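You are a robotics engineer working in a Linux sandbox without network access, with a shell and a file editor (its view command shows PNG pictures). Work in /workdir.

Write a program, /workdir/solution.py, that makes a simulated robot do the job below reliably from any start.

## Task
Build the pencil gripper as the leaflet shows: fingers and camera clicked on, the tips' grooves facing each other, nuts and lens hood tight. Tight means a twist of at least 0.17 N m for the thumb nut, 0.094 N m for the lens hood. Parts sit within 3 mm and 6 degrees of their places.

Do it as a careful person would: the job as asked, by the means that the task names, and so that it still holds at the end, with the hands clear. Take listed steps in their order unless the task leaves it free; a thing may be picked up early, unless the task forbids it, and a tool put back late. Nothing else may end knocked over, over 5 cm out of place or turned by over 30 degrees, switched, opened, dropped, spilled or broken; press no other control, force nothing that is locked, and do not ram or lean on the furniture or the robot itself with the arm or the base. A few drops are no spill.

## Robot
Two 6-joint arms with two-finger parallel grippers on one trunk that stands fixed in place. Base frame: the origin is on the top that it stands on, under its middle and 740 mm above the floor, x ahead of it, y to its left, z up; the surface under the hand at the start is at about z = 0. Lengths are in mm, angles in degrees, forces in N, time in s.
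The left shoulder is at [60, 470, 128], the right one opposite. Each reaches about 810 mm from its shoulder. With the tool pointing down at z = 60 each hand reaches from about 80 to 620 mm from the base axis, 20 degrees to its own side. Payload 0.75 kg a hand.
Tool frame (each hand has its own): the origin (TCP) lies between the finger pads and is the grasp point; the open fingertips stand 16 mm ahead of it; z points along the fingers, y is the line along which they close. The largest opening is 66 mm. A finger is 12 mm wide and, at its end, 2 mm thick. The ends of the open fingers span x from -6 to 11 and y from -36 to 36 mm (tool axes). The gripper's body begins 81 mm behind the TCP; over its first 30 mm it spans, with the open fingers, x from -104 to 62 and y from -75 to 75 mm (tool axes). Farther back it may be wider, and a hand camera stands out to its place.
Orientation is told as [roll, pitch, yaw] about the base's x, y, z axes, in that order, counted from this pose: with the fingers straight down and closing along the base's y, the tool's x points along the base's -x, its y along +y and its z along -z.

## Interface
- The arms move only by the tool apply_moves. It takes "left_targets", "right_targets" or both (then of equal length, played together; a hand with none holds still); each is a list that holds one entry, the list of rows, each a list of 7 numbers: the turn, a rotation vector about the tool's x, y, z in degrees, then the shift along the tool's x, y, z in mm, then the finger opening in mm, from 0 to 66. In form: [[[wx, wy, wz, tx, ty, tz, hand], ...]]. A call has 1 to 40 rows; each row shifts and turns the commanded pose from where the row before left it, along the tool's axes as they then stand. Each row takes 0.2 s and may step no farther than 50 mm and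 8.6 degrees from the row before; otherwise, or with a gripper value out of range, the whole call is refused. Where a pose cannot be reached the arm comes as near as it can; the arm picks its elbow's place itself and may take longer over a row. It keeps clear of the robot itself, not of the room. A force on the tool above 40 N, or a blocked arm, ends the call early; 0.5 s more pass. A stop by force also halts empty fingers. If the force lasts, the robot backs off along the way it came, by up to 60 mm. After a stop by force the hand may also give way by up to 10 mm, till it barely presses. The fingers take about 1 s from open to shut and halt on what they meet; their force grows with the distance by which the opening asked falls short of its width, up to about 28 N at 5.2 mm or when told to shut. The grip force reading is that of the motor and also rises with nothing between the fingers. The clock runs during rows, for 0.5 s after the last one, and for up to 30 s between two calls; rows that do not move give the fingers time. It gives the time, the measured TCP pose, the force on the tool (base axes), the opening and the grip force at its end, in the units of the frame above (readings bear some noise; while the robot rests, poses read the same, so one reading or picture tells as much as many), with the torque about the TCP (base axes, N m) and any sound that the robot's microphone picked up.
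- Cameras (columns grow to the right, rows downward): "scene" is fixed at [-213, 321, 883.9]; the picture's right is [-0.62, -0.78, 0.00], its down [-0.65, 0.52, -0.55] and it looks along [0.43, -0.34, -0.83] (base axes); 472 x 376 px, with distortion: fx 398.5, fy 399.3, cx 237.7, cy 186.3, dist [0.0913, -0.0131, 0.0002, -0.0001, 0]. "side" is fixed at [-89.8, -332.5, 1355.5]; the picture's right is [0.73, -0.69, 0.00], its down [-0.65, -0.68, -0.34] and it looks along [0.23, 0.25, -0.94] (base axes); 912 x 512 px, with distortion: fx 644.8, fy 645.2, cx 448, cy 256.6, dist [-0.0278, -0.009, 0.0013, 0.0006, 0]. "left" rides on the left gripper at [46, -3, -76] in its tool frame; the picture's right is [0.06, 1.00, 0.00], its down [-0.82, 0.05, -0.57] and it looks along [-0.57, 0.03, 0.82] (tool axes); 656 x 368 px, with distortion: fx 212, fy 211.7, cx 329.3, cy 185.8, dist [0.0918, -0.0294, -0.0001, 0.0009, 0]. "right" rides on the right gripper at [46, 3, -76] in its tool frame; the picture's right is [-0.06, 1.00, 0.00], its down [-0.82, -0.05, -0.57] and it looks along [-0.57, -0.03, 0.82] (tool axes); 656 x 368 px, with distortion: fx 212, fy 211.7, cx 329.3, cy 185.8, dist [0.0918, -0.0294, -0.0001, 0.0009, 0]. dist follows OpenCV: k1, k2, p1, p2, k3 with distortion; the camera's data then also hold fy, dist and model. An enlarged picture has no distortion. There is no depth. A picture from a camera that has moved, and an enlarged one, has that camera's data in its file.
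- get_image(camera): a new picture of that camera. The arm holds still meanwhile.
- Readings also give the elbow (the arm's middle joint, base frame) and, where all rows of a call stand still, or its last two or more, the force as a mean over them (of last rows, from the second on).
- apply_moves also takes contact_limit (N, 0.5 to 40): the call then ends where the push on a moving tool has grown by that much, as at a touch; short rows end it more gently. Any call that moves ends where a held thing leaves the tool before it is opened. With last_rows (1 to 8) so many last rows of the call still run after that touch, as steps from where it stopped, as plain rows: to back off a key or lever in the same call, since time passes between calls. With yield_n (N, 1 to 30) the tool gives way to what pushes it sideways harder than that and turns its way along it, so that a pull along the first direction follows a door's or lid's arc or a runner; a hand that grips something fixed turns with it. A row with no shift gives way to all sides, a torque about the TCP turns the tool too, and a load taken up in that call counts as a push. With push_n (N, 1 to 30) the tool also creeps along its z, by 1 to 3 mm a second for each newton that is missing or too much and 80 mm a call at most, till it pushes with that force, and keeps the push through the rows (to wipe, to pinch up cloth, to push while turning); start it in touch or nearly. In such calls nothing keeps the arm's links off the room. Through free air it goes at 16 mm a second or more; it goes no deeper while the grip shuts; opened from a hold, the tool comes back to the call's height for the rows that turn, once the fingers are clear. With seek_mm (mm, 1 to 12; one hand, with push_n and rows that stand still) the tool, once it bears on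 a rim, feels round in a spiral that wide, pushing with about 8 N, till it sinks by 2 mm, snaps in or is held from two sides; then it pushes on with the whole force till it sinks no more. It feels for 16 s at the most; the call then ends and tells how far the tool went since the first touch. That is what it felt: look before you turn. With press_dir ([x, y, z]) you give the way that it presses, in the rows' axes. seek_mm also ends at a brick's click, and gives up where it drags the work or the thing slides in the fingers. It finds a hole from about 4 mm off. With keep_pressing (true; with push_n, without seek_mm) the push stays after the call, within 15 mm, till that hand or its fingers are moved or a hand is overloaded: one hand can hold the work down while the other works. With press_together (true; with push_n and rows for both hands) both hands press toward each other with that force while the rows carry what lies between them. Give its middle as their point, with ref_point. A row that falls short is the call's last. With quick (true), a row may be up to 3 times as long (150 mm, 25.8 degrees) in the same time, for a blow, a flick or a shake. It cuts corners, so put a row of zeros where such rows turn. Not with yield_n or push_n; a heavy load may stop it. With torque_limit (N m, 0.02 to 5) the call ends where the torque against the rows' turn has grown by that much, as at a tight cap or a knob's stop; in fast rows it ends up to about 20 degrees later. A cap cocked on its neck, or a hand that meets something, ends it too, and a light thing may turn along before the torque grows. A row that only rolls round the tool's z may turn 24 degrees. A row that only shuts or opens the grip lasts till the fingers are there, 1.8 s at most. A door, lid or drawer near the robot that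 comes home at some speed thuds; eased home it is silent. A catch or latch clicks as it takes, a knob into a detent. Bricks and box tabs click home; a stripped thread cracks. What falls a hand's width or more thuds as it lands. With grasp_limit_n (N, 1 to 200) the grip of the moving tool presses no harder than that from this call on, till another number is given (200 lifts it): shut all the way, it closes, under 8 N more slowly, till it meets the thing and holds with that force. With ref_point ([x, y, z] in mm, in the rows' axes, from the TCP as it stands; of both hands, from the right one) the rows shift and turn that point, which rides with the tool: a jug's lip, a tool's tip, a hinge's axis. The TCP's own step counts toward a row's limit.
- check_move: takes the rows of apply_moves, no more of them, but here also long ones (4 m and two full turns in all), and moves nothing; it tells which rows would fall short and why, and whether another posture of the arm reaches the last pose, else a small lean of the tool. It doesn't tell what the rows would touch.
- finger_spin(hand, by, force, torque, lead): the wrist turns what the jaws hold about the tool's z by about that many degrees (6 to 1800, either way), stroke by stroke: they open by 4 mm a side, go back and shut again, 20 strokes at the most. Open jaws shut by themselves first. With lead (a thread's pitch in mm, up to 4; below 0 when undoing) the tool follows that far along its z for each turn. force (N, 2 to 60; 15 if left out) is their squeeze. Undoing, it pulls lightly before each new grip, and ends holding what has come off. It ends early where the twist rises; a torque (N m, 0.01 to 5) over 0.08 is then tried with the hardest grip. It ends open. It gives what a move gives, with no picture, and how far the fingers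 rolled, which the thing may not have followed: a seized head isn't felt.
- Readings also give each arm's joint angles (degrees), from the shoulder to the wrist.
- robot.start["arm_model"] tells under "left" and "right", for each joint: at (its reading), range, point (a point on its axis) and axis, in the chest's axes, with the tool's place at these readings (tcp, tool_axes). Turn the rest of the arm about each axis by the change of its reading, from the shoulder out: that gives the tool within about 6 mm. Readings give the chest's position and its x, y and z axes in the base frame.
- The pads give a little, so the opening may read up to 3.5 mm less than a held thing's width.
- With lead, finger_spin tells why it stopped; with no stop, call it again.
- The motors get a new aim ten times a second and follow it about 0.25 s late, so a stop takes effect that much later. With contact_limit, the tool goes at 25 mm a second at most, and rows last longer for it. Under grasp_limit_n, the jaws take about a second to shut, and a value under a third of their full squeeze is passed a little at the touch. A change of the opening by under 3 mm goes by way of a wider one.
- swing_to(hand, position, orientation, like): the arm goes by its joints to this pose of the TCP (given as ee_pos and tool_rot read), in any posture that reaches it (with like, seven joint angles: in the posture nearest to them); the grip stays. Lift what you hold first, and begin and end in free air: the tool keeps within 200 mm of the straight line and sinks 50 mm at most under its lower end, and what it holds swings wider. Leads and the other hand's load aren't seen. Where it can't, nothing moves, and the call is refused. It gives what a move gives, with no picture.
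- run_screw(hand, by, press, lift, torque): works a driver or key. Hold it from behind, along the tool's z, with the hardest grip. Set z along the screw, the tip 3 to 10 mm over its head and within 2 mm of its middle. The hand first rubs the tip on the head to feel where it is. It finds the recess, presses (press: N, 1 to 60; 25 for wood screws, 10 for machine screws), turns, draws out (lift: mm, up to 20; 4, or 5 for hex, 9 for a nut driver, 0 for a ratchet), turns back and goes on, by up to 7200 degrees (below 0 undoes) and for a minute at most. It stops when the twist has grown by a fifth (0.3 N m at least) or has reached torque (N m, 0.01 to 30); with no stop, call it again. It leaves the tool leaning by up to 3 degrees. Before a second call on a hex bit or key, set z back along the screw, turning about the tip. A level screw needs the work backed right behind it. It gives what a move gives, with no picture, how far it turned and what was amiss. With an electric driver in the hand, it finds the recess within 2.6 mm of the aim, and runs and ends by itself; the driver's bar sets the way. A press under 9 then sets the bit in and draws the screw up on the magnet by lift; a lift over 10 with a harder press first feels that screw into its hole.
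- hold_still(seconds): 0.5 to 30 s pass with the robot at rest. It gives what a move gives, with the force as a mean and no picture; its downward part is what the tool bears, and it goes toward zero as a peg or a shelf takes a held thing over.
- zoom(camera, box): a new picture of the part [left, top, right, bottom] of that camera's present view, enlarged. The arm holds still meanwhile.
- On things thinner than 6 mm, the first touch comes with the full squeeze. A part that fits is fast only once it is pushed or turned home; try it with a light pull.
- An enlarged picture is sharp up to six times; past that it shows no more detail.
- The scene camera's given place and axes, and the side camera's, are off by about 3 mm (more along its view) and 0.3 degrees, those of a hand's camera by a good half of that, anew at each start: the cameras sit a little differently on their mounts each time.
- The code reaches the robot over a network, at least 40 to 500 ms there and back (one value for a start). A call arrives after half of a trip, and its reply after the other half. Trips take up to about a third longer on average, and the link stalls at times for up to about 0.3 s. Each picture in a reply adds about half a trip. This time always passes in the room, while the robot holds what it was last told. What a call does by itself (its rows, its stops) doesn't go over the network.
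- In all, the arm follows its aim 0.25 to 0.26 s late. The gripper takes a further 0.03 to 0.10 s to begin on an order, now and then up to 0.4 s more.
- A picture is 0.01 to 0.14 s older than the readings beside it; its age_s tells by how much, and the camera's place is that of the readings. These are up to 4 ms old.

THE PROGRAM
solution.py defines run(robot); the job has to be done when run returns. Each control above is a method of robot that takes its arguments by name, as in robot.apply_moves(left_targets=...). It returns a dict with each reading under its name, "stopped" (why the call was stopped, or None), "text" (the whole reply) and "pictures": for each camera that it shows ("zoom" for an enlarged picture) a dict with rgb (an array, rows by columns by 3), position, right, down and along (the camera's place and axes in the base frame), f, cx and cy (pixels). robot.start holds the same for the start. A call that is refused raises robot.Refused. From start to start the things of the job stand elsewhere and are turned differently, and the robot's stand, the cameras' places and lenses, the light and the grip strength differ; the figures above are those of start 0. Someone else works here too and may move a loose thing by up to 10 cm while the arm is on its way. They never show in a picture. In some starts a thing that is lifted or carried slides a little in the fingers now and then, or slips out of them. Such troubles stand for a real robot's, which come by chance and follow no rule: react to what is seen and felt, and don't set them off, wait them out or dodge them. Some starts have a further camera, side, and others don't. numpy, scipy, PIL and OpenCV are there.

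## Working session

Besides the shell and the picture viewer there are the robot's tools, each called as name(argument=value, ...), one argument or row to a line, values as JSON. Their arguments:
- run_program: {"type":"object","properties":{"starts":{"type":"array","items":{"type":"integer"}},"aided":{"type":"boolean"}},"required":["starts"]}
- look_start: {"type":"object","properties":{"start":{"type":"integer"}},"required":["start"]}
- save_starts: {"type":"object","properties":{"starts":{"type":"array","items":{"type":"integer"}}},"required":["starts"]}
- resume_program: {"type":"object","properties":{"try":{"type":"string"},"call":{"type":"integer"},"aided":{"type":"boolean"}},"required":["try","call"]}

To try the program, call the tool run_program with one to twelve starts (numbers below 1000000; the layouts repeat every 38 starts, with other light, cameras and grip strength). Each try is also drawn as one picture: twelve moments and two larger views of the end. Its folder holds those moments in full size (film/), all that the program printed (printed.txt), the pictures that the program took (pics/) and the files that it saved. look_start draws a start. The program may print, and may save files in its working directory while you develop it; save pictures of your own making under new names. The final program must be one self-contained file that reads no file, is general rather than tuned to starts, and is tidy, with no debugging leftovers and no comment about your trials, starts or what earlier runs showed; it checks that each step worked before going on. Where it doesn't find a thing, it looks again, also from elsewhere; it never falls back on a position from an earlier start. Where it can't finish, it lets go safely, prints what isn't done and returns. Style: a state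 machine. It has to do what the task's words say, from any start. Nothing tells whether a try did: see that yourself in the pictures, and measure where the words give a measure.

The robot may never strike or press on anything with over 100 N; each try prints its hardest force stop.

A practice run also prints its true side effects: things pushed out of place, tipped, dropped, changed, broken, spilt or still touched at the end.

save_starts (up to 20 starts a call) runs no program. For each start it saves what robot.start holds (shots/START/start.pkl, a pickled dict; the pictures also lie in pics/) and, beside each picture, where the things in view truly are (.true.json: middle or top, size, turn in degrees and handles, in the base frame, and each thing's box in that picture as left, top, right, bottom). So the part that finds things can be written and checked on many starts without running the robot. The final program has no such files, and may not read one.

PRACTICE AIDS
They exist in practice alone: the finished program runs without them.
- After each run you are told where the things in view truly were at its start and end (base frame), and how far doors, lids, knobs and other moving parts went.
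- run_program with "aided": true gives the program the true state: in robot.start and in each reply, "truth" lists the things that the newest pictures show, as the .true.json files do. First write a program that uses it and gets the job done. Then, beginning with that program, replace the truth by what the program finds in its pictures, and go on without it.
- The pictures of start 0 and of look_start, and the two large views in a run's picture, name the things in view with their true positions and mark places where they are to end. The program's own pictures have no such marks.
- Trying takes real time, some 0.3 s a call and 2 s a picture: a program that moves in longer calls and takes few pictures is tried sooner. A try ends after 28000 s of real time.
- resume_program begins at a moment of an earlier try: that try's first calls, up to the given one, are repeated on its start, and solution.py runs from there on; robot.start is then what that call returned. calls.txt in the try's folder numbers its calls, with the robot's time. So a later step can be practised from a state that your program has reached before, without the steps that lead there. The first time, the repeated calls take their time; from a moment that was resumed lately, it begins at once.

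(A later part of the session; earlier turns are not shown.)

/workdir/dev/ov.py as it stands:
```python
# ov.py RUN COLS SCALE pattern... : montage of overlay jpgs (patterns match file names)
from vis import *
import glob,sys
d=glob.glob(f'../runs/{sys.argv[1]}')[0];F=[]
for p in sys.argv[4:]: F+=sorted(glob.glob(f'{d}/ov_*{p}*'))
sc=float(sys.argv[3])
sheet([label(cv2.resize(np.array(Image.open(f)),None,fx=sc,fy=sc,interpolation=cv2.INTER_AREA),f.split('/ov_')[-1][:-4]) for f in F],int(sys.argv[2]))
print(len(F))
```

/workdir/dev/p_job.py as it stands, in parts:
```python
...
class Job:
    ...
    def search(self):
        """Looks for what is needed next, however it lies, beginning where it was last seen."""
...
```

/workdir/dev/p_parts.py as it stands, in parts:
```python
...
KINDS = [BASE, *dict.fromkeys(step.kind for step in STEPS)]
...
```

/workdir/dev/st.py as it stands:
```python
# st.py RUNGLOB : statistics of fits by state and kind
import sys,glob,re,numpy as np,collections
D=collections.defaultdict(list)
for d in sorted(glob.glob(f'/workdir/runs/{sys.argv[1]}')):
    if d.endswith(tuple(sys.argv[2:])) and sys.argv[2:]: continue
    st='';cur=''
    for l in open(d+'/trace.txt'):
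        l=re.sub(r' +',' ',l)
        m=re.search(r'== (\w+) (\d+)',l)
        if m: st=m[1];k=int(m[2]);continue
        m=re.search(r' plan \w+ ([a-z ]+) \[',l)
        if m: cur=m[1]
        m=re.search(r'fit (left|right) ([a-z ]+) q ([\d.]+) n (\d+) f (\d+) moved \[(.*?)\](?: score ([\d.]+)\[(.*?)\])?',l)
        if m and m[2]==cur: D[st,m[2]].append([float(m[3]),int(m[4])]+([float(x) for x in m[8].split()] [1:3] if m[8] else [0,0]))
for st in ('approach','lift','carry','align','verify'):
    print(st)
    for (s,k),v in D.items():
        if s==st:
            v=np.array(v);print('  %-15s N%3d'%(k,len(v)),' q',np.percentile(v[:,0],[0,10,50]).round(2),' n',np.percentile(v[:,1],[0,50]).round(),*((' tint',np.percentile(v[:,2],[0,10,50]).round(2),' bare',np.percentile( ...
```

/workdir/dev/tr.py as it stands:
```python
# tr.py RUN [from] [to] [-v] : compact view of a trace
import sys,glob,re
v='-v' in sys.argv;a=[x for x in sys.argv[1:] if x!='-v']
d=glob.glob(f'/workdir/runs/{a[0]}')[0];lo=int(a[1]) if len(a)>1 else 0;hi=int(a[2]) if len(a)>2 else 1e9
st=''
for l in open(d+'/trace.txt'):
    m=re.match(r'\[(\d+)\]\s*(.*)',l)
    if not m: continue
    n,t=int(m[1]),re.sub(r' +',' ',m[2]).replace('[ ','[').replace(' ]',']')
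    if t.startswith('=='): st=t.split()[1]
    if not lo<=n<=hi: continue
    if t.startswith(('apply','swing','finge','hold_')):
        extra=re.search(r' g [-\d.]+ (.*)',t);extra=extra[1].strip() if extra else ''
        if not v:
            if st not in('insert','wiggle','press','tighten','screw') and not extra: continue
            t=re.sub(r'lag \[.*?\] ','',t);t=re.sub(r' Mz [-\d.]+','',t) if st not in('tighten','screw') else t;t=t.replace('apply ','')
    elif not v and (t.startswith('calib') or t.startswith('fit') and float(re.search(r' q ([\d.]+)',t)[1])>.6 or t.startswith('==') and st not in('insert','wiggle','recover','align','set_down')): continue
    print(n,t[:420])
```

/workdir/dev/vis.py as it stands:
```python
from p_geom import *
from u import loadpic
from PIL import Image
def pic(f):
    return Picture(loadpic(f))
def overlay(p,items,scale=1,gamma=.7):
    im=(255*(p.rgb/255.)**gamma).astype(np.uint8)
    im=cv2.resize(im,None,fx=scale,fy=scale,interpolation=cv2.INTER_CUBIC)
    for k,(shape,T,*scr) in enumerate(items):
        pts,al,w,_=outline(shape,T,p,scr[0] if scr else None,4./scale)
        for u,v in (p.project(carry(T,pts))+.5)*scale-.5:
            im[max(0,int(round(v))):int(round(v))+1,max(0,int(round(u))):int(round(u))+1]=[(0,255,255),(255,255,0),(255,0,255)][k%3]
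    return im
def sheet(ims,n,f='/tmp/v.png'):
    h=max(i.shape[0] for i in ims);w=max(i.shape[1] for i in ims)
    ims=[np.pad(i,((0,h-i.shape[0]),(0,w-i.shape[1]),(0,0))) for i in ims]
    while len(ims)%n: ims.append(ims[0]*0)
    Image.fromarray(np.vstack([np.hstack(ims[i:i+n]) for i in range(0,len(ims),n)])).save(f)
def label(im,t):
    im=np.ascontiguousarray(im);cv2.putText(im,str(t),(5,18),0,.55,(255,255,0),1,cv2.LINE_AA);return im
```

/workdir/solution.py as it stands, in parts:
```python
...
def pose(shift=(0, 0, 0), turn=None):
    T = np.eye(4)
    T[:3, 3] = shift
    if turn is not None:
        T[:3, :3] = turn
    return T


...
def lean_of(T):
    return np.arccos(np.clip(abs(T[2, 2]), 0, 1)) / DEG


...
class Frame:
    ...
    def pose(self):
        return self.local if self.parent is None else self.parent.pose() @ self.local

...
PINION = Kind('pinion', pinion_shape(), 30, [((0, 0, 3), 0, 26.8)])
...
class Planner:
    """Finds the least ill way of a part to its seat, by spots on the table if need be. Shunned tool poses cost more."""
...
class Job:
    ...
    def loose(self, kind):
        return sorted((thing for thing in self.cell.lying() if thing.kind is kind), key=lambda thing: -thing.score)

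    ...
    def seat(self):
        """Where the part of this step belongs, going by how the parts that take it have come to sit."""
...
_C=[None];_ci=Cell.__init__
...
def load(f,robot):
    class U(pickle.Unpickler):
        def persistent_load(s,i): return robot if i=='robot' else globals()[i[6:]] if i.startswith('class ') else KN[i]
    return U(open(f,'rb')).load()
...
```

```bash
cd /workdir/dev; python tr.py 023_start7 815 853 -v | sed 's/lag \[[^]]*\]//' | cut -c1-170; python tr.py 023_start6 108 124 -v | sed 's/lag \[[^]]*\]//' | cut -c1-170 | tail -18
```

```text
815 apply l 3 [368.9 2.6 115.1]  F [0.8 -0.8 -0.2] Mz -0.02 w 20.7 g 32.0 
816 apply l 7 [368.7 2.9 115.1]  F [-5.1 7.1 0.5] Mz 0.04 w 20.7 g 31.8 {'torque_limit': 0.08}
817 apply l 3 [368.7 3.1 115.7]  F [-8. 11.7 -4.2] Mz -0.03 w 29.8 g 0.0 
818 apply l 4 [368.8 2.8 116.]  F [-1.7 1.8 -0.8] Mz 0.01 w 29.8 g 0.0 
819 apply l 3 [369. 2.6 116.2]  F [3.8 -5.6 2.7] Mz -0.02 w 19.9 g 32.1 
820 apply l 7 [368.8 2.7 116.6]  F [5.3 -7.4 3.] Mz 0.05 w 19.9 g 32.4 {'torque_limit': 0.08}
821 apply l 3 [368.6 2.6 117.6]  F [-5.6 8.6 -3.] Mz -0.02 w 29.9 g 0.1 
822 apply l 4 [368.3 2.9 110.6]  F [6.4 -8.5 1.5] Mz -0.02 w 29.9 g 0.1 
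823 apply l 3 [368.3 3.4 114.8]  F [-4.6 6.7 -1.1] Mz -0.03 w 20.7 g 31.8 
824 apply l 7 [368.8 3.4 113.8]  F [8. -11.7 4.2] Mz 0.06 w 20.7 g 32.3 {'torque_limit': 0.08}
825 apply l 3 [368.7 3.6 114.5]  F [-3.2 5.6 -3.] Mz 0.01 w 29.8 g 0.1 
826 apply l 4 [369.2 3.1 114.1]  F [6. -7.3 2.4] Mz -0.01 w 29.8 g 0.2 
827 apply l 3 [369.2 3. 114.3]  F [-1.2 1.6 0.5] Mz 0.0 w 20.1 g 31.6 
828 apply l 7 [368.9 3. 115.6]  F [-7.4 12.7 0.2] Mz 0.06 w 20.1 g 32.1 {'torque_limit': 0.08}
829 apply l 3 [369. 3. 115.6]  F [2.4 -3.4 1.4] Mz 0.0 w 30.1 g 0.0 
830 apply l 4 [368.8 3. 115.9]  F [1. -2.2 0.2] Mz -0.01 w 30.1 g 0.0 
831 apply l 3 [369.1 2.8 115.9]  F [4.5 -6.8 2.6] Mz -0.07 w 20.7 g 32.0 
832 apply l 7 [368.9 2.9 115.7]  F [-1. 0.8 0.3] Mz 0.02 w 20.7 g 32.4 {'torque_limit': 0.08}
833 apply l 3 [368.8 3.2 114.4]  F [1.9 -3. 0.] Mz 0.04 w 29.8 g 0.1 
834 apply l 4 [369.4 2.8 116.6]  F [5.9 -9.4 3.5] Mz -0.02 w 29.8 g 0.0 
835 apply l 3 [369.2 3.2 116.7]  F [-2.8 4.2 0.4] Mz 0.01 w 20.7 g 31.9 
836 apply l 7 [368.7 3.3 116.7]  F [-5.1 8.2 0.] Mz 0.02 w 20.7 g 31.9 {'torque_limit': 0.08}
837 apply l 3 [368.6 3.5 116.9]  F [-0.2 0.2 -0.3] Mz -0.03 w 29.8 g 0.0 
838 apply l 4 [369.3 2.4 119.2]  F [4.5 -7. 3.5] Mz -0.01 w 29.8 g 0.1 
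839 apply l 3 [369.3 2.5 119.]  F [4.8 -6.4 4.3] Mz -0.02 w 20.1 g 32.3 
840 apply l 7 [368.8 2.4 119.6]  F [-7.7 11.8 -4.8] Mz 0.04 w 20.1 g 31.8 {'torque_limit': 0.08}
841 apply l 3 [368.8 2.6 119.6]  F [0.5 -0.5 0.1] Mz -0.01 w 29.9 g 0.0 
842 apply l 4 [369.3 2.6 119.4]  F [6.2 -7.2 3.6] Mz -0.02 w 29.9 g 0.0 
843 apply l 3 [369.2 2.6 119.4]  F [-3.6 5.5 0.6] Mz -0.03 w 20.7 g 31.6 
844 apply l 7 [368.8 2.5 119.1]  F [-2.3 2.2 0.] Mz 0.03 w 20.7 g 32.1 {'torque_limit': 0.08}
845 apply l 3 [368.8 2.5 118.9]  F [3.2 -4.9 2.2] Mz 0.01 w 29.8 g 0.0 
846 apply l 4 [369.1 3. 121.]  F [-1.5 1. -0.1] Mz -0.02 w 29.8 g 0.2 
847 apply l 3 [369.4 2.8 120.4]  F [6.4 -9.1 8.2] Mz -0.07 w 20.2 g 32.1 
848 apply l 8 [369.2 2.8 121.]  F [4.5 -7.5 4.1] Mz 0.02 w 20.2 g 32.1 {'torque_limit': 0.08}
849 apply l 3 [369.1 3. 120.7]  F [0.6 -1. 0.] Mz 0.01 w 30.1 g 0.1 
850 apply l 4 [369. 2.5 122.5]  F [-1.6 3.5 0.9] Mz 0.0 w 30.1 g 0.0 
851 apply l 3 [369.2 1.2 124.5]  F [-0.5 0.2 3.6] Mz 0.0 w 0.0 g 24.2 
851 == recover 18 cpu 145 the fingers missed the lens hood
851 == back_off 18 cpu 145
852 apply l 1 [368.6 1.4 124.9]  F [2.6 -4.6 1.4] Mz 0.01 w 0.0 g 24.4 
853 apply l 3 [368.7 1.4 125.2]  F [-0.7 0.5 1.4] Mz 0.01 w 26.9 g 0.0 
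113 == insert 1 cpu 48
113 part vs seat [0.44 -0.37 8.12 0.09 -0.22 0.01] in hand [0.4 0.04 -1.3 0.23 -0.08 -0.24]
114 apply r 3 [274.5 -45.7 61.8]  F [-0.3 -0.8 2.2] h 30.5 Mz -0.03 w 29.7 g 19.8 
115 apply r 6 [274.7 -45. 61.6]  F [-0. -0.1 17.] h 30.3 Mz -0.15 w 29.7 g 19.8 
115 == wiggle 1 cpu 48 2.0
116 apply r 20 [274.3 -45.6 61.9]  F [-2.3 -7.5 1.] h 30.6 Mz 0.01 w 29.7 g 19.8 
117 apply r 6 [274.4 -45. 61.4]  F [-1.7 -3.1 16.6] h 30.1 Mz -0.09 w 29.7 g 20.1 
118 apply r 6 [274.3 -45. 61.3]  F [-0.7 -1. 18.4] h 30.0 Mz -0.1 w 29.7 g 19.9 
118 == wiggle 1 cpu 48 3.0
119 apply r 20 [274.3 -44.9 61.5]  F [-3.6 -9.6 2.4] h 30.2 Mz 0.0 w 29.7 g 20.4 
120 apply r 6 [274.4 -44.8 61.1]  F [-0.9 -0.3 18.2] h 29.8 Mz -0.03 w 29.7 g 20.0 
120 == wiggle 1 cpu 48 4.0
121 apply r 20 [274.3 -44.9 61.2]  F [-2.8 -7.4 0.5] h 29.9 Mz 0.04 w 29.7 g 19.8 
122 apply r 6 [274.4 -44.8 61.1]  F [-0.9 -0.3 18.3] h 29.7 Mz -0.06 w 29.7 g 19.9 
122 == recover 1 cpu 48 the motor does not go in
122 == back_off 1 cpu 48
123 apply r 1 [274.2 -44.7 61.]  F [2.9 6.5 5.] h 29.6 Mz -0.04 w 29.7 g 19.7 
124 apply r 3 [274.2 -44.8 61.]  F [3.4 6.6 4.8] h 29.7 Mz -0.05 w 29.7 g 20.3 
```

```bash
cd /workdir/dev; python tr.py 023_start7 770 851 -v | grep -v fit | cut -c1-130 | sed 's/F \[[^]]*\]//' | awk 'NR<30 || NR%4==0' | head -50;  python tr.py 023_start6 96 150 | cut -c1-170 | grep -v "^1[12][0-9] r" | head -30; python ov.py 023_start6 3 1 '010?_*motor' '011?_*motor' '011?_*base' '013?_*motor'
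```

```text
770 == grasp 18 cpu 142
770 plan left lens hood [435. 41. -0.] tilt 0 cost 3.3 lean 0 w 21.8 open 35.8 29.8 yaw -117 
771 apply l 4 [432.8 39.7 57.8] lag [0.06 -2.53 -0.38 0.07 0.03 0.07]  Mz -0.01 w 35.5 g 0.0 
772 apply l 8 [435.7 41.9 21.] lag [-0.1 -0.24 -0.09 0.13 -0.2 0.01]  Mz -0.04 w 35.5 g 0.1 
773 apply l 3 [434.4 41.1 19.7] lag [0.08 -1.26 -0.18 0.11 -0.23 0.11]  Mz 0.01 w 35.5 g 0.1 
774 apply l 1 [434. 41.5 19.9] lag [0.08 -1.23 -0.55 -0.08 -0.09 0.09]  Mz 0.04 w 35.5 g 0.1 
775 apply l 3 [434.4 41.1 19.7] lag [0.09 -1.23 -0.56 -0.1 0.09 0.16]  Mz -0.04 w 20.6 g 31.6 
776 apply l 5 [434.2 42.8 36.8] lag [0.1 -2.77 -1.14 0.13 0.37 -0.]  h 17.0 Mz 0.01 w 20.6 g 32.2 
776 == carry 18 cpu 143
777 apply l 37 [370.5 2.3 129.6] lag [0.35 -3. 0.02 0.09 -0.12 0.25]  h 109.9 Mz 0.0 w 20.6 g 32.0 
778 == align 18 cpu 143
779 apply l 3 [370.1 2.1 124.1] lag [0.29 -3.24 0.74 0.15 -0.56 0.08]  h 104.4 Mz 0.06 w 20.6 g 32.1 
780 apply l 3 [369. 2. 128.9] lag [0.09 -1.48 0.45 -0.05 -0.33 0.11]  h 109.2 Mz 0.01 w 20.6 g 32.2 
781 apply l 3 [371. 1.7 120.] lag [0.1 -1.11 0.73 -0.05 -0.56 0.09]  h 100.3 Mz 0.01 w 20.6 g 32.2 
782 apply l 3 [370.4 2.1 121.8] lag [0.07 -3.36 0.57 0.31 -0.45 0.09]  h 102.1 Mz 0.06 w 20.6 g 31.7 
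783 apply l 3 [370.2 2.5 125.8] lag [0.11 -2.95 -0.2 0.26 0.04 0.1]  h 106.1 Mz 0.01 w 20.6 g 31.8 
784 apply l 3 [369.2 1.7 122.7] lag [0.09 -0.11 -0.98 0. 0.37 0.12]  h 102.9 Mz -0.03 w 20.6 g 31.9 
785 apply l 3 [368.8 2.9 115.6] lag [0.1 -1.59 -1.8 -0.31 0.99 0.12]  h 95.9 Mz -0.01 w 20.6 g 32.2 
786 apply l 3 [370.7 1.9 124.1] lag [0.04 -3.18 -0.04 0.09 -0.27 0.06]  h 104.3 Mz 0.0 w 20.1 g 32.2 
787 apply l 3 [369.8 2.2 125.5] lag [0.1 -1.67 -0.05 0.15 0.15 0.12]  h 105.8 Mz 0.0 w 20.1 g 31.4 
789 apply l 3 [369.5 3.2 123.1] lag [0.11 -2.68 -0.63 0.23 0.24 0.09]  h 103.5 Mz -0.01 w 20.1 g 31.5 
790 apply l 3 [370. 2.8 123.8] lag [0.11 -1.52 -0.46 0.3 -0.08 0.1]  h 104.1 Mz 0.02 w 20.1 g 31.9 
791 apply l 3 [370. 2.8 123.9] lag [0.11 -1.57 -0.46 0.35 0.08 0.1]  h 104.3 Mz 0.03 w 20.1 g 32.1 
792 apply l 3 [370. 2.7 124.] lag [0.09 -1.62 -0.38 0.44 0.25 0.1]  h 104.4 Mz 0.0 w 20.1 g 32.2 
793 apply l 3 [370.1 2.8 124.] lag [0.09 -1.54 -0.57 0.52 0.39 0.1]  h 104.3 Mz 0.01 w 20.1 g 31.8 
794 apply l 3 [370. 2.9 124.1] lag [0.09 -1.56 -0.5 0.58 0.36 0.1]  h 104.5 Mz 0.03 w 20.1 g 32.0 
795 apply l 3 [370.2 3. 125.2] lag [0.25 -1.58 -0.26 0.27 -0.07 0.07]  h 105.6 Mz 0.03 w 20.1 g 32.4 
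796 apply l 3 [369.5 2.6 127.6] lag [0.3 -1.6 0.02 -0.13 -0.3 0.11]  h 108.0 Mz 0.03 w 20.1 g 31.8 
797 apply l 3 [369.9 2.2 121.5] lag [0.18 -0.84 0.24 0.28 -0.27 0.11]  h 101.9 Mz 0.01 w 20.1 g 31.9 
801 == insert 18 cpu 145
802 part vs seat [-0.09 -0.22 3.9 0.87 -0.7 0.08] in hand [-0.06 -0.28 -0.1 0.52 -0.43 0.1]
804 apply l 1 [368.4 3.1 117.2] lag [0.1 -1.66 -0.36 0.13 -0.01 0.1]  h 97.6 Mz 0.03 w 20.1 g 32.0 
808 apply l 3 [368.8 3.3 121.] lag [0.12 -1.73 -0.1 0.12 -0.16 0.11]  h 101.4 Mz 0.01 w 29.9 g 0.0 
812 apply l 3 [368.6 2.1 116.5] lag [0.09 -1.7 0.26 -0.08 -0.33 0.12]  Mz 0.02 w 29.9 g 0.0 
815 apply l 3 [368.9 2.6 115.1] lag [0.08 -1.71 0.02 0.12 -0.18 0.17]  Mz -0.02 w 20.7 g 32.0 
819 apply l 3 [369. 2.6 116.2] lag [0.09 -1.69 0.2 0.12 -0.34 0.09]  Mz -0.02 w 19.9 g 32.1 
823 apply l 3 [368.3 3.4 114.8] lag [0.11 -1.65 -0.16 0.03 -0.31 0.22]  Mz -0.03 w 20.7 g 31.8 
827 apply l 3 [369.2 3. 114.3] lag [0.14 -1.62 -0.29 0.11 0.03 -0.12]  Mz 0.0 w 20.1 g 31.6 
831 apply l 3 [369.1 2.8 115.9] lag [0.12 -1.58 -0.08 0.1 -0.13 0.09]  Mz -0.07 w 20.7 g 32.0 
835 apply l 3 [369.2 3.2 116.7] lag [0.14 -1.41 -0.23 0.1 -0.1 0.13]  Mz 0.01 w 20.7 g 31.9 
839 apply l 3 [369.3 2.5 119.] lag [0.14 -1.17 -0.26 0.03 0.1 -0.11]  Mz -0.02 w 20.1 g 32.3 
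843 apply l 3 [369.2 2.6 119.4] lag [0.11 -1.24 -0.05 0.11 -0.11 0.23]  Mz -0.03 w 20.7 g 31.6 
847 apply l 3 [369.4 2.8 120.4] lag [0.14 -0.91 -0.47 0.1 0.23 -0.02]  Mz -0.07 w 20.2 g 32.1 
851 apply l 3 [369.2 1.2 124.5] lag [0.07 -1.04 0.56 0.02 -0.31 0.04]  Mz 0.0 w 0.0 g 24.2 
102 == align 1 cpu 48
113 == insert 1 cpu 48
113 part vs seat [0.44 -0.37 8.12 0.09 -0.22 0.01] in hand [0.4 0.04 -1.3 0.23 -0.08 -0.24]
115 == wiggle 1 cpu 48 2.0
118 == wiggle 1 cpu 48 3.0
120 == wiggle 1 cpu 48 4.0
122 == recover 1 cpu 48 the motor does not go in
127 == align 1 cpu 49
131 == insert 1 cpu 49
131 part vs seat [1.03 -0.41 10.59 0.09 -0.05 -0.13] in hand [-0.22 0.08 -2.06 0.49 0.11 -0.21]
132 r 3 [274.4 -44.4 63.] F [-0.4 -0.2 1.6] h 30.9 w 29.7 g 19.9 
133 r 6 [274.5 -44.7 60.7] F [2.6 5.2 5.4] h 28.7 w 29.7 g 20.1 
133 part vs seat [0.41 -0.51 0.66 -0.18 -0.4 -0.07] in hand [-0.22 0.08 -2.06 0.49 0.11 -0.21]
134 r 5 [274.4 -44.8 60.8] F [0.2 0.3 15.3] h 28.7 w 29.7 g 20.2 
134 part vs seat [0.3 -0.52 0.67 -0.23 -0.44 -0.12] in hand [-0.22 0.08 -2.06 0.49 0.11 -0.21]
139 LOOSE fit motor [2.93 -0.29 0.86 -1.39 -6.45 0.55]
139 MOUNTED motor [2.84 -0.28 0.69 -1.37 -6.37 0.55] base [274.21 -48.07 -0.] -90.59
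139 plan left light ring [501. 276. -0.] tilt 0 cost 1.8 lean 8 w 56 open 66.0 64 yaw -38 
143 plan left light ring [501. 276. -0.] tilt 0 cost 1.3 lean 8 w 56 open 66.0 64 yaw -38 
7
```

View /tmp/v.png

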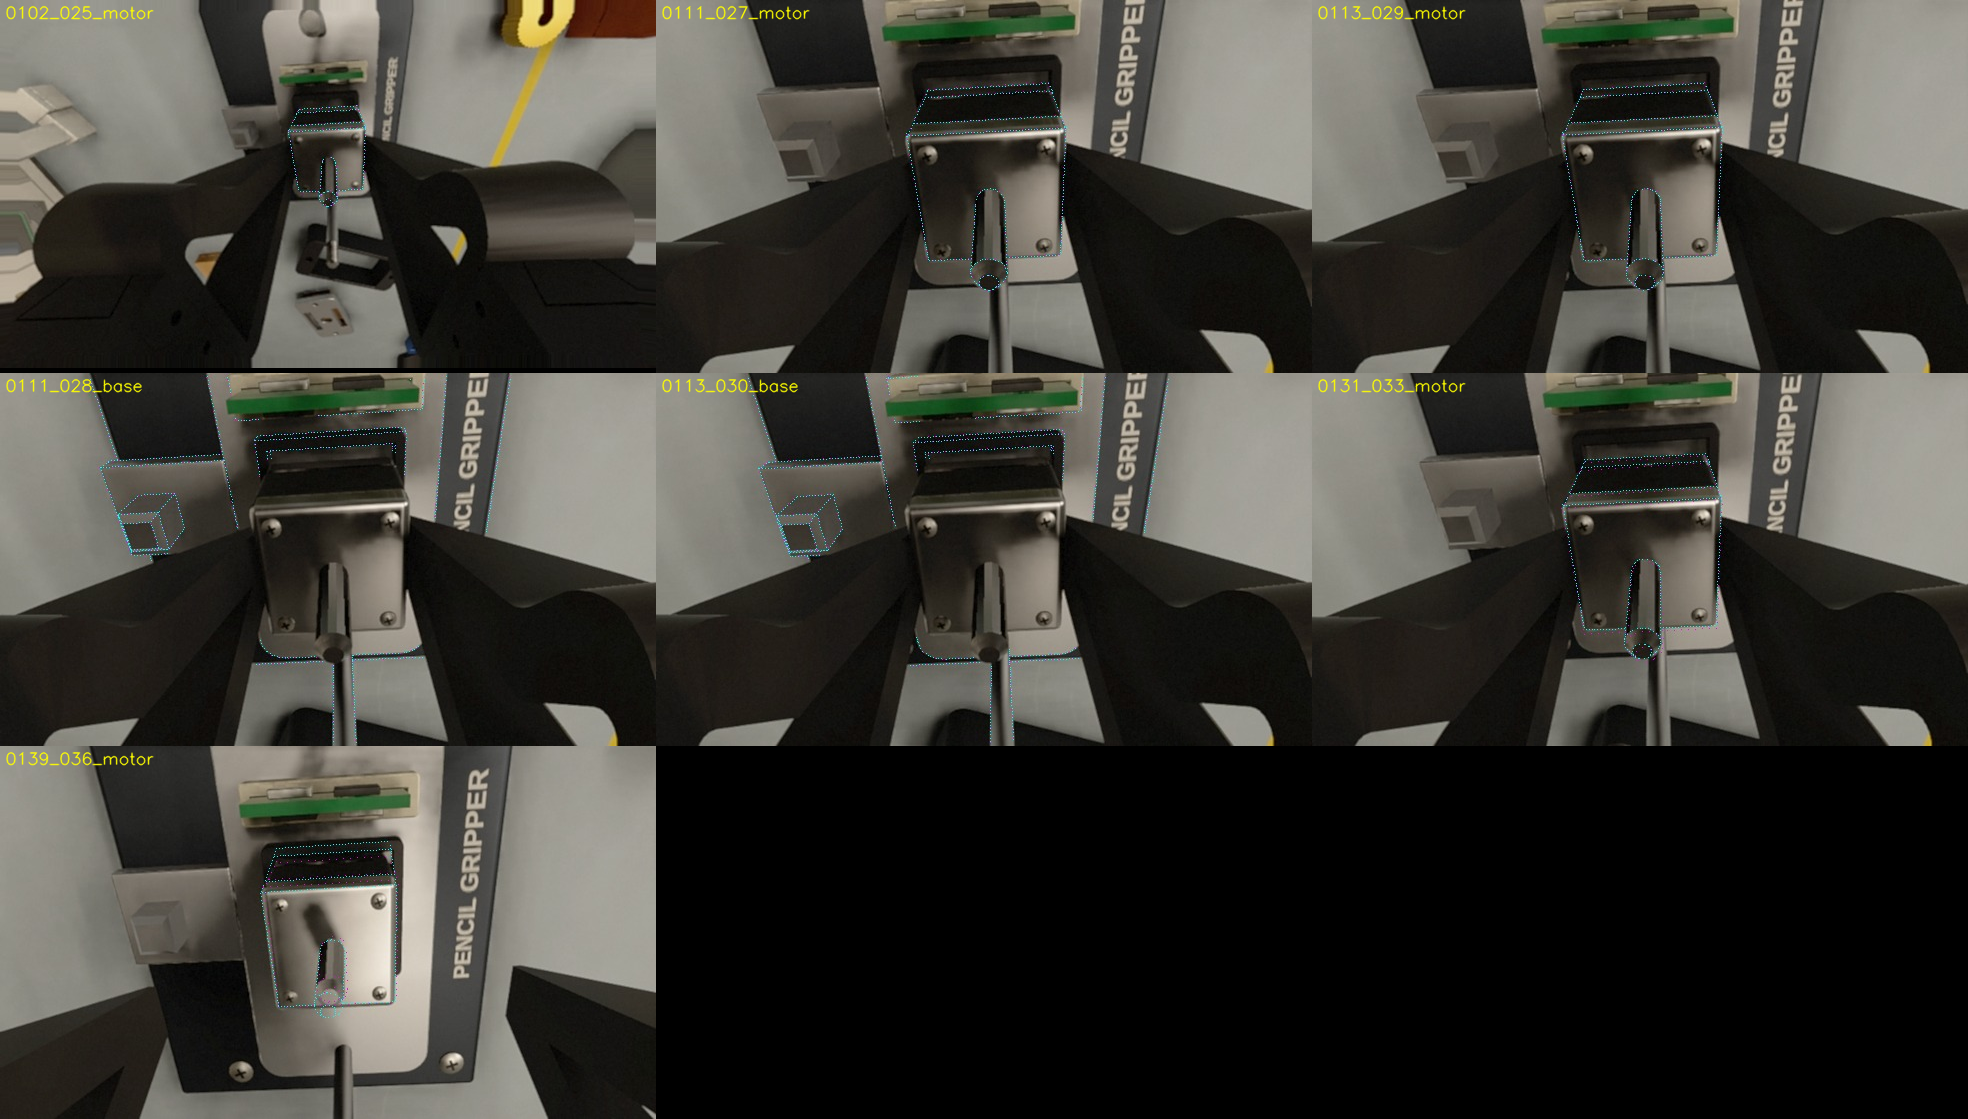

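```bash
cd /workdir/dev; python tr.py 023_start12 226 265 -v | sed 's/lag \[[^]]*\]//' | grep -v "apply\|calib" | cut -c1-250 | head -24; cat > ld.py <<'E'
# ld.py: from ld import * ; j=state('023_start11',234) loads a pickled Job with the built dev solution
import os,sys,glob
os.environ['OMP_NUM_THREADS']=os.environ['OPENBLAS_NUM_THREADS']='1'
os.makedirs('/tmp/ld',exist_ok=True);os.chdir('/tmp/ld')
exec(compile(open('/workdir/solution.py').read(),'/workdir/solution.py','exec'))
def state(run,n):
    j=load(open_path(run,n),None);_C[0]=j.cell;return j
def open_path(run,n): return f'/workdir/runs/{run}/state_{n}.pkl'
E
python - <<'E'
exec(open('ld.py').read())
for run,n in(('023_start11',234),('023_start12',263)):
    j=state(run,n)
    for p in j.loose(PINION):
        print(p.pose().round(2),p.score)
        P_=Planner(j.cell,j.step,j.seat(),j.shunned,p);print(len(P_.takes),len(P_.onward),[(a.side,round(lean_of(h.tool))) for a,h in P_.takes],[(a.side,round(lean_of(h.tool))) for a,h in P_.onward])
    print(j.seat().round(1))
E
```

```text
226 fit left base q 0.74 n 208 f 372 moved [-0.07 -0.06 0.13 -0.03 0. -0.09] 
226 fit left jaw guide q 0.85 n 327 f 372 moved [0.04 0.28 0.46 -0.1 0.12 -0.15] 
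226 MOUNTED jaw guide [0.06 0.25 0.4 -0.09 0.11 -0.15] base [316.07 0.69 0.01] -89.47
226 == choose 5 cpu 63
226 == search 5 cpu 63
263 things [('base', 316, 0, 0.81), ('cover', 310, 304, 0.85), ('jaw', 442, 79, 0.81), ('camera', 429, -101, 0.77), ('hood', 430, -26, 0.9), ('bearing', 201, -13, 0.74), ('jaw', 253, -198, 0.92), ('finger', 340, -288, 0.76), ('tip', 260, -153, 0.77),
263 == choose 5 cpu 74
263 == recover 5 cpu 74 no way was found to take the pinion to its seat
263 == choose 5 cpu 74
263 == recover 5 cpu 74 no way was found to take the pinion to its seat
263 == choose 5 cpu 74
263 == recover 5 cpu 75 no way was found to take the pinion to its seat
263 == choose 5 cpu 75
263 == recover 5 cpu 75 no way was found to take the pinion to its seat
263 == choose 5 cpu 75
263 == recover 5 cpu 75 no way was found to take the pinion to its seat
263 == choose 5 cpu 75
263 == recover 5 cpu 76 no way was found to take the pinion to its seat
263 == choose 5 cpu 76
263 == recover 5 cpu 76 no way was found to take the pinion to its seat
263 == choose 5 cpu 76
263 == recover 5 cpu 77 no way was found to take the pinion to its seat
263 == choose 5 cpu 77
263 == recover 5 cpu 77 no way was found to take the pinion to its seat
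[[ -0.95  -0.31   0.   110.47]
 [ -0.31   0.95   0.   -39.76]
 [ -0.     0.    -1.    10.  ]
 [  0.     0.     0.     1.  ]] 0.8628068668081723
0 20 [] [('left', 40), ('right', 40), ('left', 32), ('right', 32), ('left', 24), ('right', 24), ('left', 16), ('right', 16), ('left', 8), ('right', 8), ('left', 0), ('right', 0), ('left', 8), ('right', 8), ('right', 16), ('left', 16), ('right', 24), ('left', 24), ('right', 32), ('left', 32)]
[[ -0.    1.    0.  318.4]
 [ -1.   -0.    0.   -1.7]
 [  0.   -0.    1.   65. ]
 [  0.    0.    0.    1. ]]
[[  -1.      0.09   -0.    419.59]
 [   0.09    1.      0.   -309.65]
 [   0.      0.     -1.     10.  ]
 [   0.      0.      0.      1.  ]] 0.7234451927288165
0 19 [] [('right', 40), ('left', 32), ('right', 32), ('left', 24), ('right', 24), ('left', 16), ('right', 16), ('left', 8), ('right', 8), ('left', 0), ('right', 0), ('left', 8), ('right', 8), ('right', 16), ('left', 16), ('right', 24), ('left', 24), ('right', 32), ('left', 32)]
[[  0.    1.    0.  316.5]
 [ -1.    0.    0.    1.1]
 [  0.   -0.    1.   65. ]
 [  0.    0.    0.    1. ]]
```

```bash
cd /workdir/runs; for s in 1 2 3 4 6 7 8 10; do echo "--- $s"; grep -h "MOUNTED" 023_start$s/trace.txt | grep "pinion\|toothed\|finger\|tip" | sed 's/  */ /g; s/base.*//; s/\[[0-9]*\] MOUNTED [a-z]* *//' | python -c "
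import sys,re,numpy as np
print(' | '.join(l.split('[')[0]+' '+' '.join('%.1f'%float(x) for x in np.array(re.search(r'\[(.*)\]',l)[1].split())[[0,1,2,5]]) for l in sys.stdin))"; done; df -h /workdir | tail -1; du -sh /workdir/runs; python /workdir/dev/tr.py 023_start6 255 335 | cut -c1-150 | grep -v "plan\|==" | head -40
```

```text
--- 1
 0.3 0.7 0.8 0.2 | jaw  0.9 0.9 0.6 -0.2 | jaw  -0.9 -0.8 0.4 0.2 | finger  0.5 0.7 0.4 0.0 | finger  -1.6 -0.3 -0.1 -0.0 | tip  1.2 0.4 -0.5 0.1 | tip  -1.8 -0.2 0.6 -0.3
--- 2
 0.3 -0.5 -0.5 -0.3 | jaw  0.9 -0.7 0.6 -0.0 | jaw  -0.5 0.3 -0.4 -0.0 | finger  1.6 -0.1 -0.2 -0.2 | finger  -1.1 0.1 0.7 0.4 | tip  1.4 0.1 0.1 -0.3 | tip  -2.1 0.7 -0.2 -0.3
--- 3
 -0.8 0.3 -0.4 -0.3 | jaw  -1.7 0.0 0.4 0.3 | jaw  1.4 -0.1 0.5 0.2
--- 4
 0.1 -1.3 -0.4 0.1 | jaw  -0.8 0.4 -0.4 -0.1 | jaw  1.3 -0.4 -0.4 -0.2 | finger  -0.8 0.4 0.5 -0.1 | finger  -0.5 0.1 0.6 0.4 | tip  2.1 -0.3 -0.6 -0.0 | tip  -1.2 0.3 -0.3 -0.5
--- 6
 -1.1 0.7 -1.4 -0.4 | jaw  -0.7 0.1 -0.2 0.1 | jaw  2.7 -0.7 1.3 -0.1 | finger  -1.4 0.3 0.1 -0.3 | finger  3.4 -0.3 0.9 0.1 | tip  0.0 0.3 -0.2 -0.4 | tip  3.8 0.2 0.0 -0.2
--- 7
 -1.0 0.4 0.1 0.2 | jaw  -1.2 0.4 -0.1 -0.4 | jaw  2.9 -0.4 0.2 -0.1 | finger  -2.5 0.7 0.2 -0.3 | finger  3.4 -0.3 0.8 -0.2 | tip  -0.6 1.0 0.8 -0.1 | tip  3.4 -0.2 0.2 0.0
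--- 8
 -0.2 0.7 0.2 -4.4 | jaw  1.2 0.5 0.2 -0.3 | jaw  2.9 -0.8 -0.6 0.1
--- 10
 -0.5 0.6 0.1 0.1 | jaw  -0.6 0.4 0.5 -0.4 | jaw  0.3 -0.8 0.1 -0.1 | finger  -0.8 0.6 0.4 0.1 | finger  1.2 -0.9 0.8 0.0 | tip  -1.1 0.8 0.1 -0.1 | tip  1.6 -0.1 0.6 -0.2
/dev/vda        252G  6.4G   75G   8% /
4.6G	/workdir/runs
257 fit right motor q 0.55 n 3 f 645 moved [0.13 0.01 0.18 -0.01 0.03 0.] 
257 part vs seat [0.48 -0.46 23.22 -0.42 -0.05 0.1] in hand [-2.07 -1.33 -0.93 -0.01 -0.31 -0.12]
258 r 3 [275.2 -38.1 102.5] F [-1.8 -4. 1.7] h 82.8 w 25.9 g 20.2 
259 r 6 [274.8 -38.6 91.4] F [2.8 8.4 1.] h 71.6 w 25.9 g 20.3 
260 r 6 [274.8 -39.6 83.5] F [1.1 4.2 13.] h 63.7 w 25.9 g 19.8 
260 part vs seat [-2.04 -0.7 -1.3 -0.05 0.31 -0.21] in hand [-2.07 -1.33 -0.93 -0.01 -0.31 -0.12]
261 r 5 [274.9 -39.4 82.2] F [1.4 3.1 14.6] h 62.4 w 25.9 g 20.0 
261 part vs seat [-1.72 -0.72 -2.6 0. 0.18 0.02] in hand [-2.07 -1.33 -0.93 -0.01 -0.31 -0.12]
266 MOUNTED pinion [-1.15 0.67 -1.45 0.22 -0.27 -0.37] base [274.15 -48.09 -0.01] -90.55
292 part vs seat [-0.45 0.43 16.31 0.15 0.54 0.21] in hand [-0.19 -0.13 0.89 -0.53 -0.07 0.07]
293 r 3 [293. -29.4 105.2] F [-1.1 -2.7 0.8] h 74.2 w 8.2 g 20.1 
294 r 6 [292.9 -29.5 96.3] F [0.6 0.9 2.3] h 65.2 w 8.2 g 19.8 
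294 part vs seat [1.14 -0.42 0.24 0.02 -0.35 -0.08] in hand [-0.19 -0.13 0.89 -0.53 -0.07 0.07]
295 r 5 [293.2 -29.3 96.1] F [0.8 3.6 15.8] h 64.9 w 8.2 g 19.7 
295 part vs seat [0.63 0.04 -0.12 0.1 0.21 0.28] in hand [-0.19 -0.13 0.89 -0.53 -0.07 0.07]
300 MOUNTED toothed jaw [-0.7 0.15 -0.21 -0.24 0.05 0.07] base [274. -48.36 -0.01] -90.56
331 part vs seat [0.38 -0.39 16.32 0.24 0.47 0.08] in hand [-0.73 -0.19 -0.37 -0.24 0.17 0.18]
332 r 3 [255.8 -59.5 106.3] F [-1.4 -2. 0.2] h 73.6 w 8.2 g 19.8 
333 r 6 [254.5 -61.4 98.6] F [4.8 9.8 -0.9] h 66.2 w 8.2 g 19.8 
334 r 5 [255.1 -60.2 97.7] F [-0. 0.8 14.2] h 65.5 w 8.2 g 19.9 
334 part vs seat [-0.78 -0.33 0.46 -0.21 -0.29 0.08] in hand [-0.73 -0.19 -0.37 -0.24 0.17 0.18]
335 r 5 [255.6 -57.5 97.6] F [-4.4 -10.6 4.9] h 65.4 w 8.2 g 19.9 
335 part vs seat [2.04 -0.76 0.38 -0.15 -0.47 0.08] in hand [-0.73 -0.19 -0.37 -0.24 0.17 0.18]
```

```bash
cd /workdir
cp -r dev /workdir/dev_023; cd dev; python - <<'E'
exec(open('ld.py').read())
for k in KINDS[1:]:
    print(k.name,[ (tuple(np.round(-l[2,:3],2))) for l in k.lays[1:]])
E
```

```text
driver board [(np.float64(-0.0), np.float64(-1.0), np.float64(-0.0)), (np.float64(-0.0), np.float64(-0.0), np.float64(-1.0)), (np.float64(0.0), np.float64(-0.0), np.float64(1.0)), (np.float64(-1.0), np.float64(0.02), np.float64(0.0))]
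motor [(np.float64(-0.0), np.float64(-0.0), np.float64(-1.0)), (np.float64(0.0), np.float64(1.0), np.float64(-0.0)), (np.float64(0.0), np.float64(-0.0), np.float64(1.0))]
light ring [(np.float64(0.0), np.float64(1.0), np.float64(-0.0)), (np.float64(1.0), np.float64(-0.0), np.float64(-0.0)), (np.float64(0.89), np.float64(-0.45), np.float64(-0.0)), (np.float64(-0.0), np.float64(-0.0), np.float64(-1.0)), (np.float64(0.0), np.float64(-0.0), np.float64(1.0))]
motor shell [(np.float64(0.0), np.float64(1.0), np.float64(-0.0)), (np.float64(-1.0), np.float64(-0.0), np.float64(-0.0)), (np.float64(-0.0), np.float64(-0.0), np.float64(-1.0)), (np.float64(0.89), np.float64(-0.45), np.float64(-0.0)), (np.float64(0.0), np.float64(-0.0), np.float64(1.0))]
jaw guide [(np.float64(0.0), np.float64(1.0), np.float64(-0.0)), (np.float64(1.0), np.float64(-0.0), np.float64(-0.0)), (np.float64(0.89), np.float64(-0.45), np.float64(-0.0)), (np.float64(-0.0), np.float64(-0.0), np.float64(-1.0)), (np.float64(0.0), np.float64(-0.0), np.float64(1.0))]
pinion [(np.float64(1.0), np.float64(-0.0), np.float64(-0.0)), (np.float64(-0.71), np.float64(-0.71), np.float64(-0.0)), (np.float64(-0.0), np.float64(-0.0), np.float64(-1.0)), (np.float64(0.0), np.float64(-0.0), np.float64(1.0))]
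toothed jaw [(np.float64(-1.0), np.float64(-0.0), np.float64(-0.0)), (np.float64(-0.0), np.float64(-0.0), np.float64(-1.0)), (np.float64(-0.0), np.float64(-1.0), np.float64(-0.0)), (np.float64(-0.91), np.float64(-0.0), np.float64(0.42)), (np.float64(1.0), np.float64(-0.0), np.float64(-0.0)), (np.float64(0.49), np.float64(-0.0), np.float64(0.87)), (np.float64(0.0), np.float64(1.0), np.float64(-0.0))]
slotted cover [(np.float64(0.0), np.float64(1.0), np.float64(-0.0)), (np.float64(1.0), np.float64(-0.0), np.float64(-0.0)), (np.float64(0.89), np.float64(0.45), np.float64(-0.0)), (np.float64(0.89), np.float64(-0.45), np.float64(-0.0)), (np.float64(-0.0), np.float64(-0.0), np.float64(-1.0)), (np.float64(0.0), np.float64(-0.0), np.float64(1.0))]
ball bearing [(np.float64(1.0), np.float64(-0.0), np.float64(0.0)), (np.float64(-0.0), np.float64(-0.0), np.float64(-1.0)), (np.float64(0.0), np.float64(-0.0), np.float64(1.0))]
thumb nut [(np.float64(0.93), np.float64(0.0), np.float64(-0.38)), (np.float64(-0.0), np.float64(-0.0), np.float64(-1.0)), (np.float64(1.0), np.float64(0.0), np.float64(-0.0)), (np.float64(-0.0), np.float64(0.0), np.float64(1.0))]
gripper finger [(np.float64(0.98), np.float64(-0.17), np.float64(0.07)), (np.float64(-0.98), np.float64(-0.17), np.float64(0.07)), (np.float64(0.0), np.float64(1.0), np.float64(-0.0)), (np.float64(-0.0), np.float64(-0.0), np.float64(-1.0)), (np.float64(0.0), np.float64(0.85), np.float64(0.53)), (np.float64(-0.0), np.float64(-1.0), np.float64(-0.0))]
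grooved tip [(np.float64(0.0), np.float64(1.0), np.float64(-0.01)), (np.float64(-1.0), np.float64(-0.0), np.float64(-0.01)), (np.float64(1.0), np.float64(-0.0), np.float64(-0.0)), (np.float64(-0.0), np.float64(-0.0), np.float64(-1.0)), (np.float64(-0.0), np.float64(-1.0), np.float64(-0.01)), (np.float64(0.0), np.float64(-0.0), np.float64(1.0))]
camera post [(np.float64(-0.0), np.float64(-0.0), np.float64(-1.0)), (np.float64(0.0), np.float64(1.0), np.float64(-0.0)), (np.float64(0.0), np.float64(-0.0), np.float64(1.0))]
camera [(np.float64(0.6), np.float64(-0.0), np.float64(0.8)), (np.float64(-0.43), np.float64(0.22), np.float64(0.88)), (np.float64(0.22), np.float64(-0.43), np.float64(0.88)), (np.float64(-0.0), np.float64(-1.0), np.float64(-0.0)), (np.float64(-0.71), np.float64(0.71), np.float64(0.0)), (np.float64(-0.0), np.float64(-0.0), np.float64(-1.0)), (np.float64(0.0), np.float64(-0.0), np.float64(1.0))]
lens hood [(np.float64(1.0), np.float64(-0.0), np.float64(-0.0)), (np.float64(-0.0), np.float64(-0.0), np.float64(-1.0)), (np.float64(-0.0), np.float64(-0.0), np.float64(1.0))]
```

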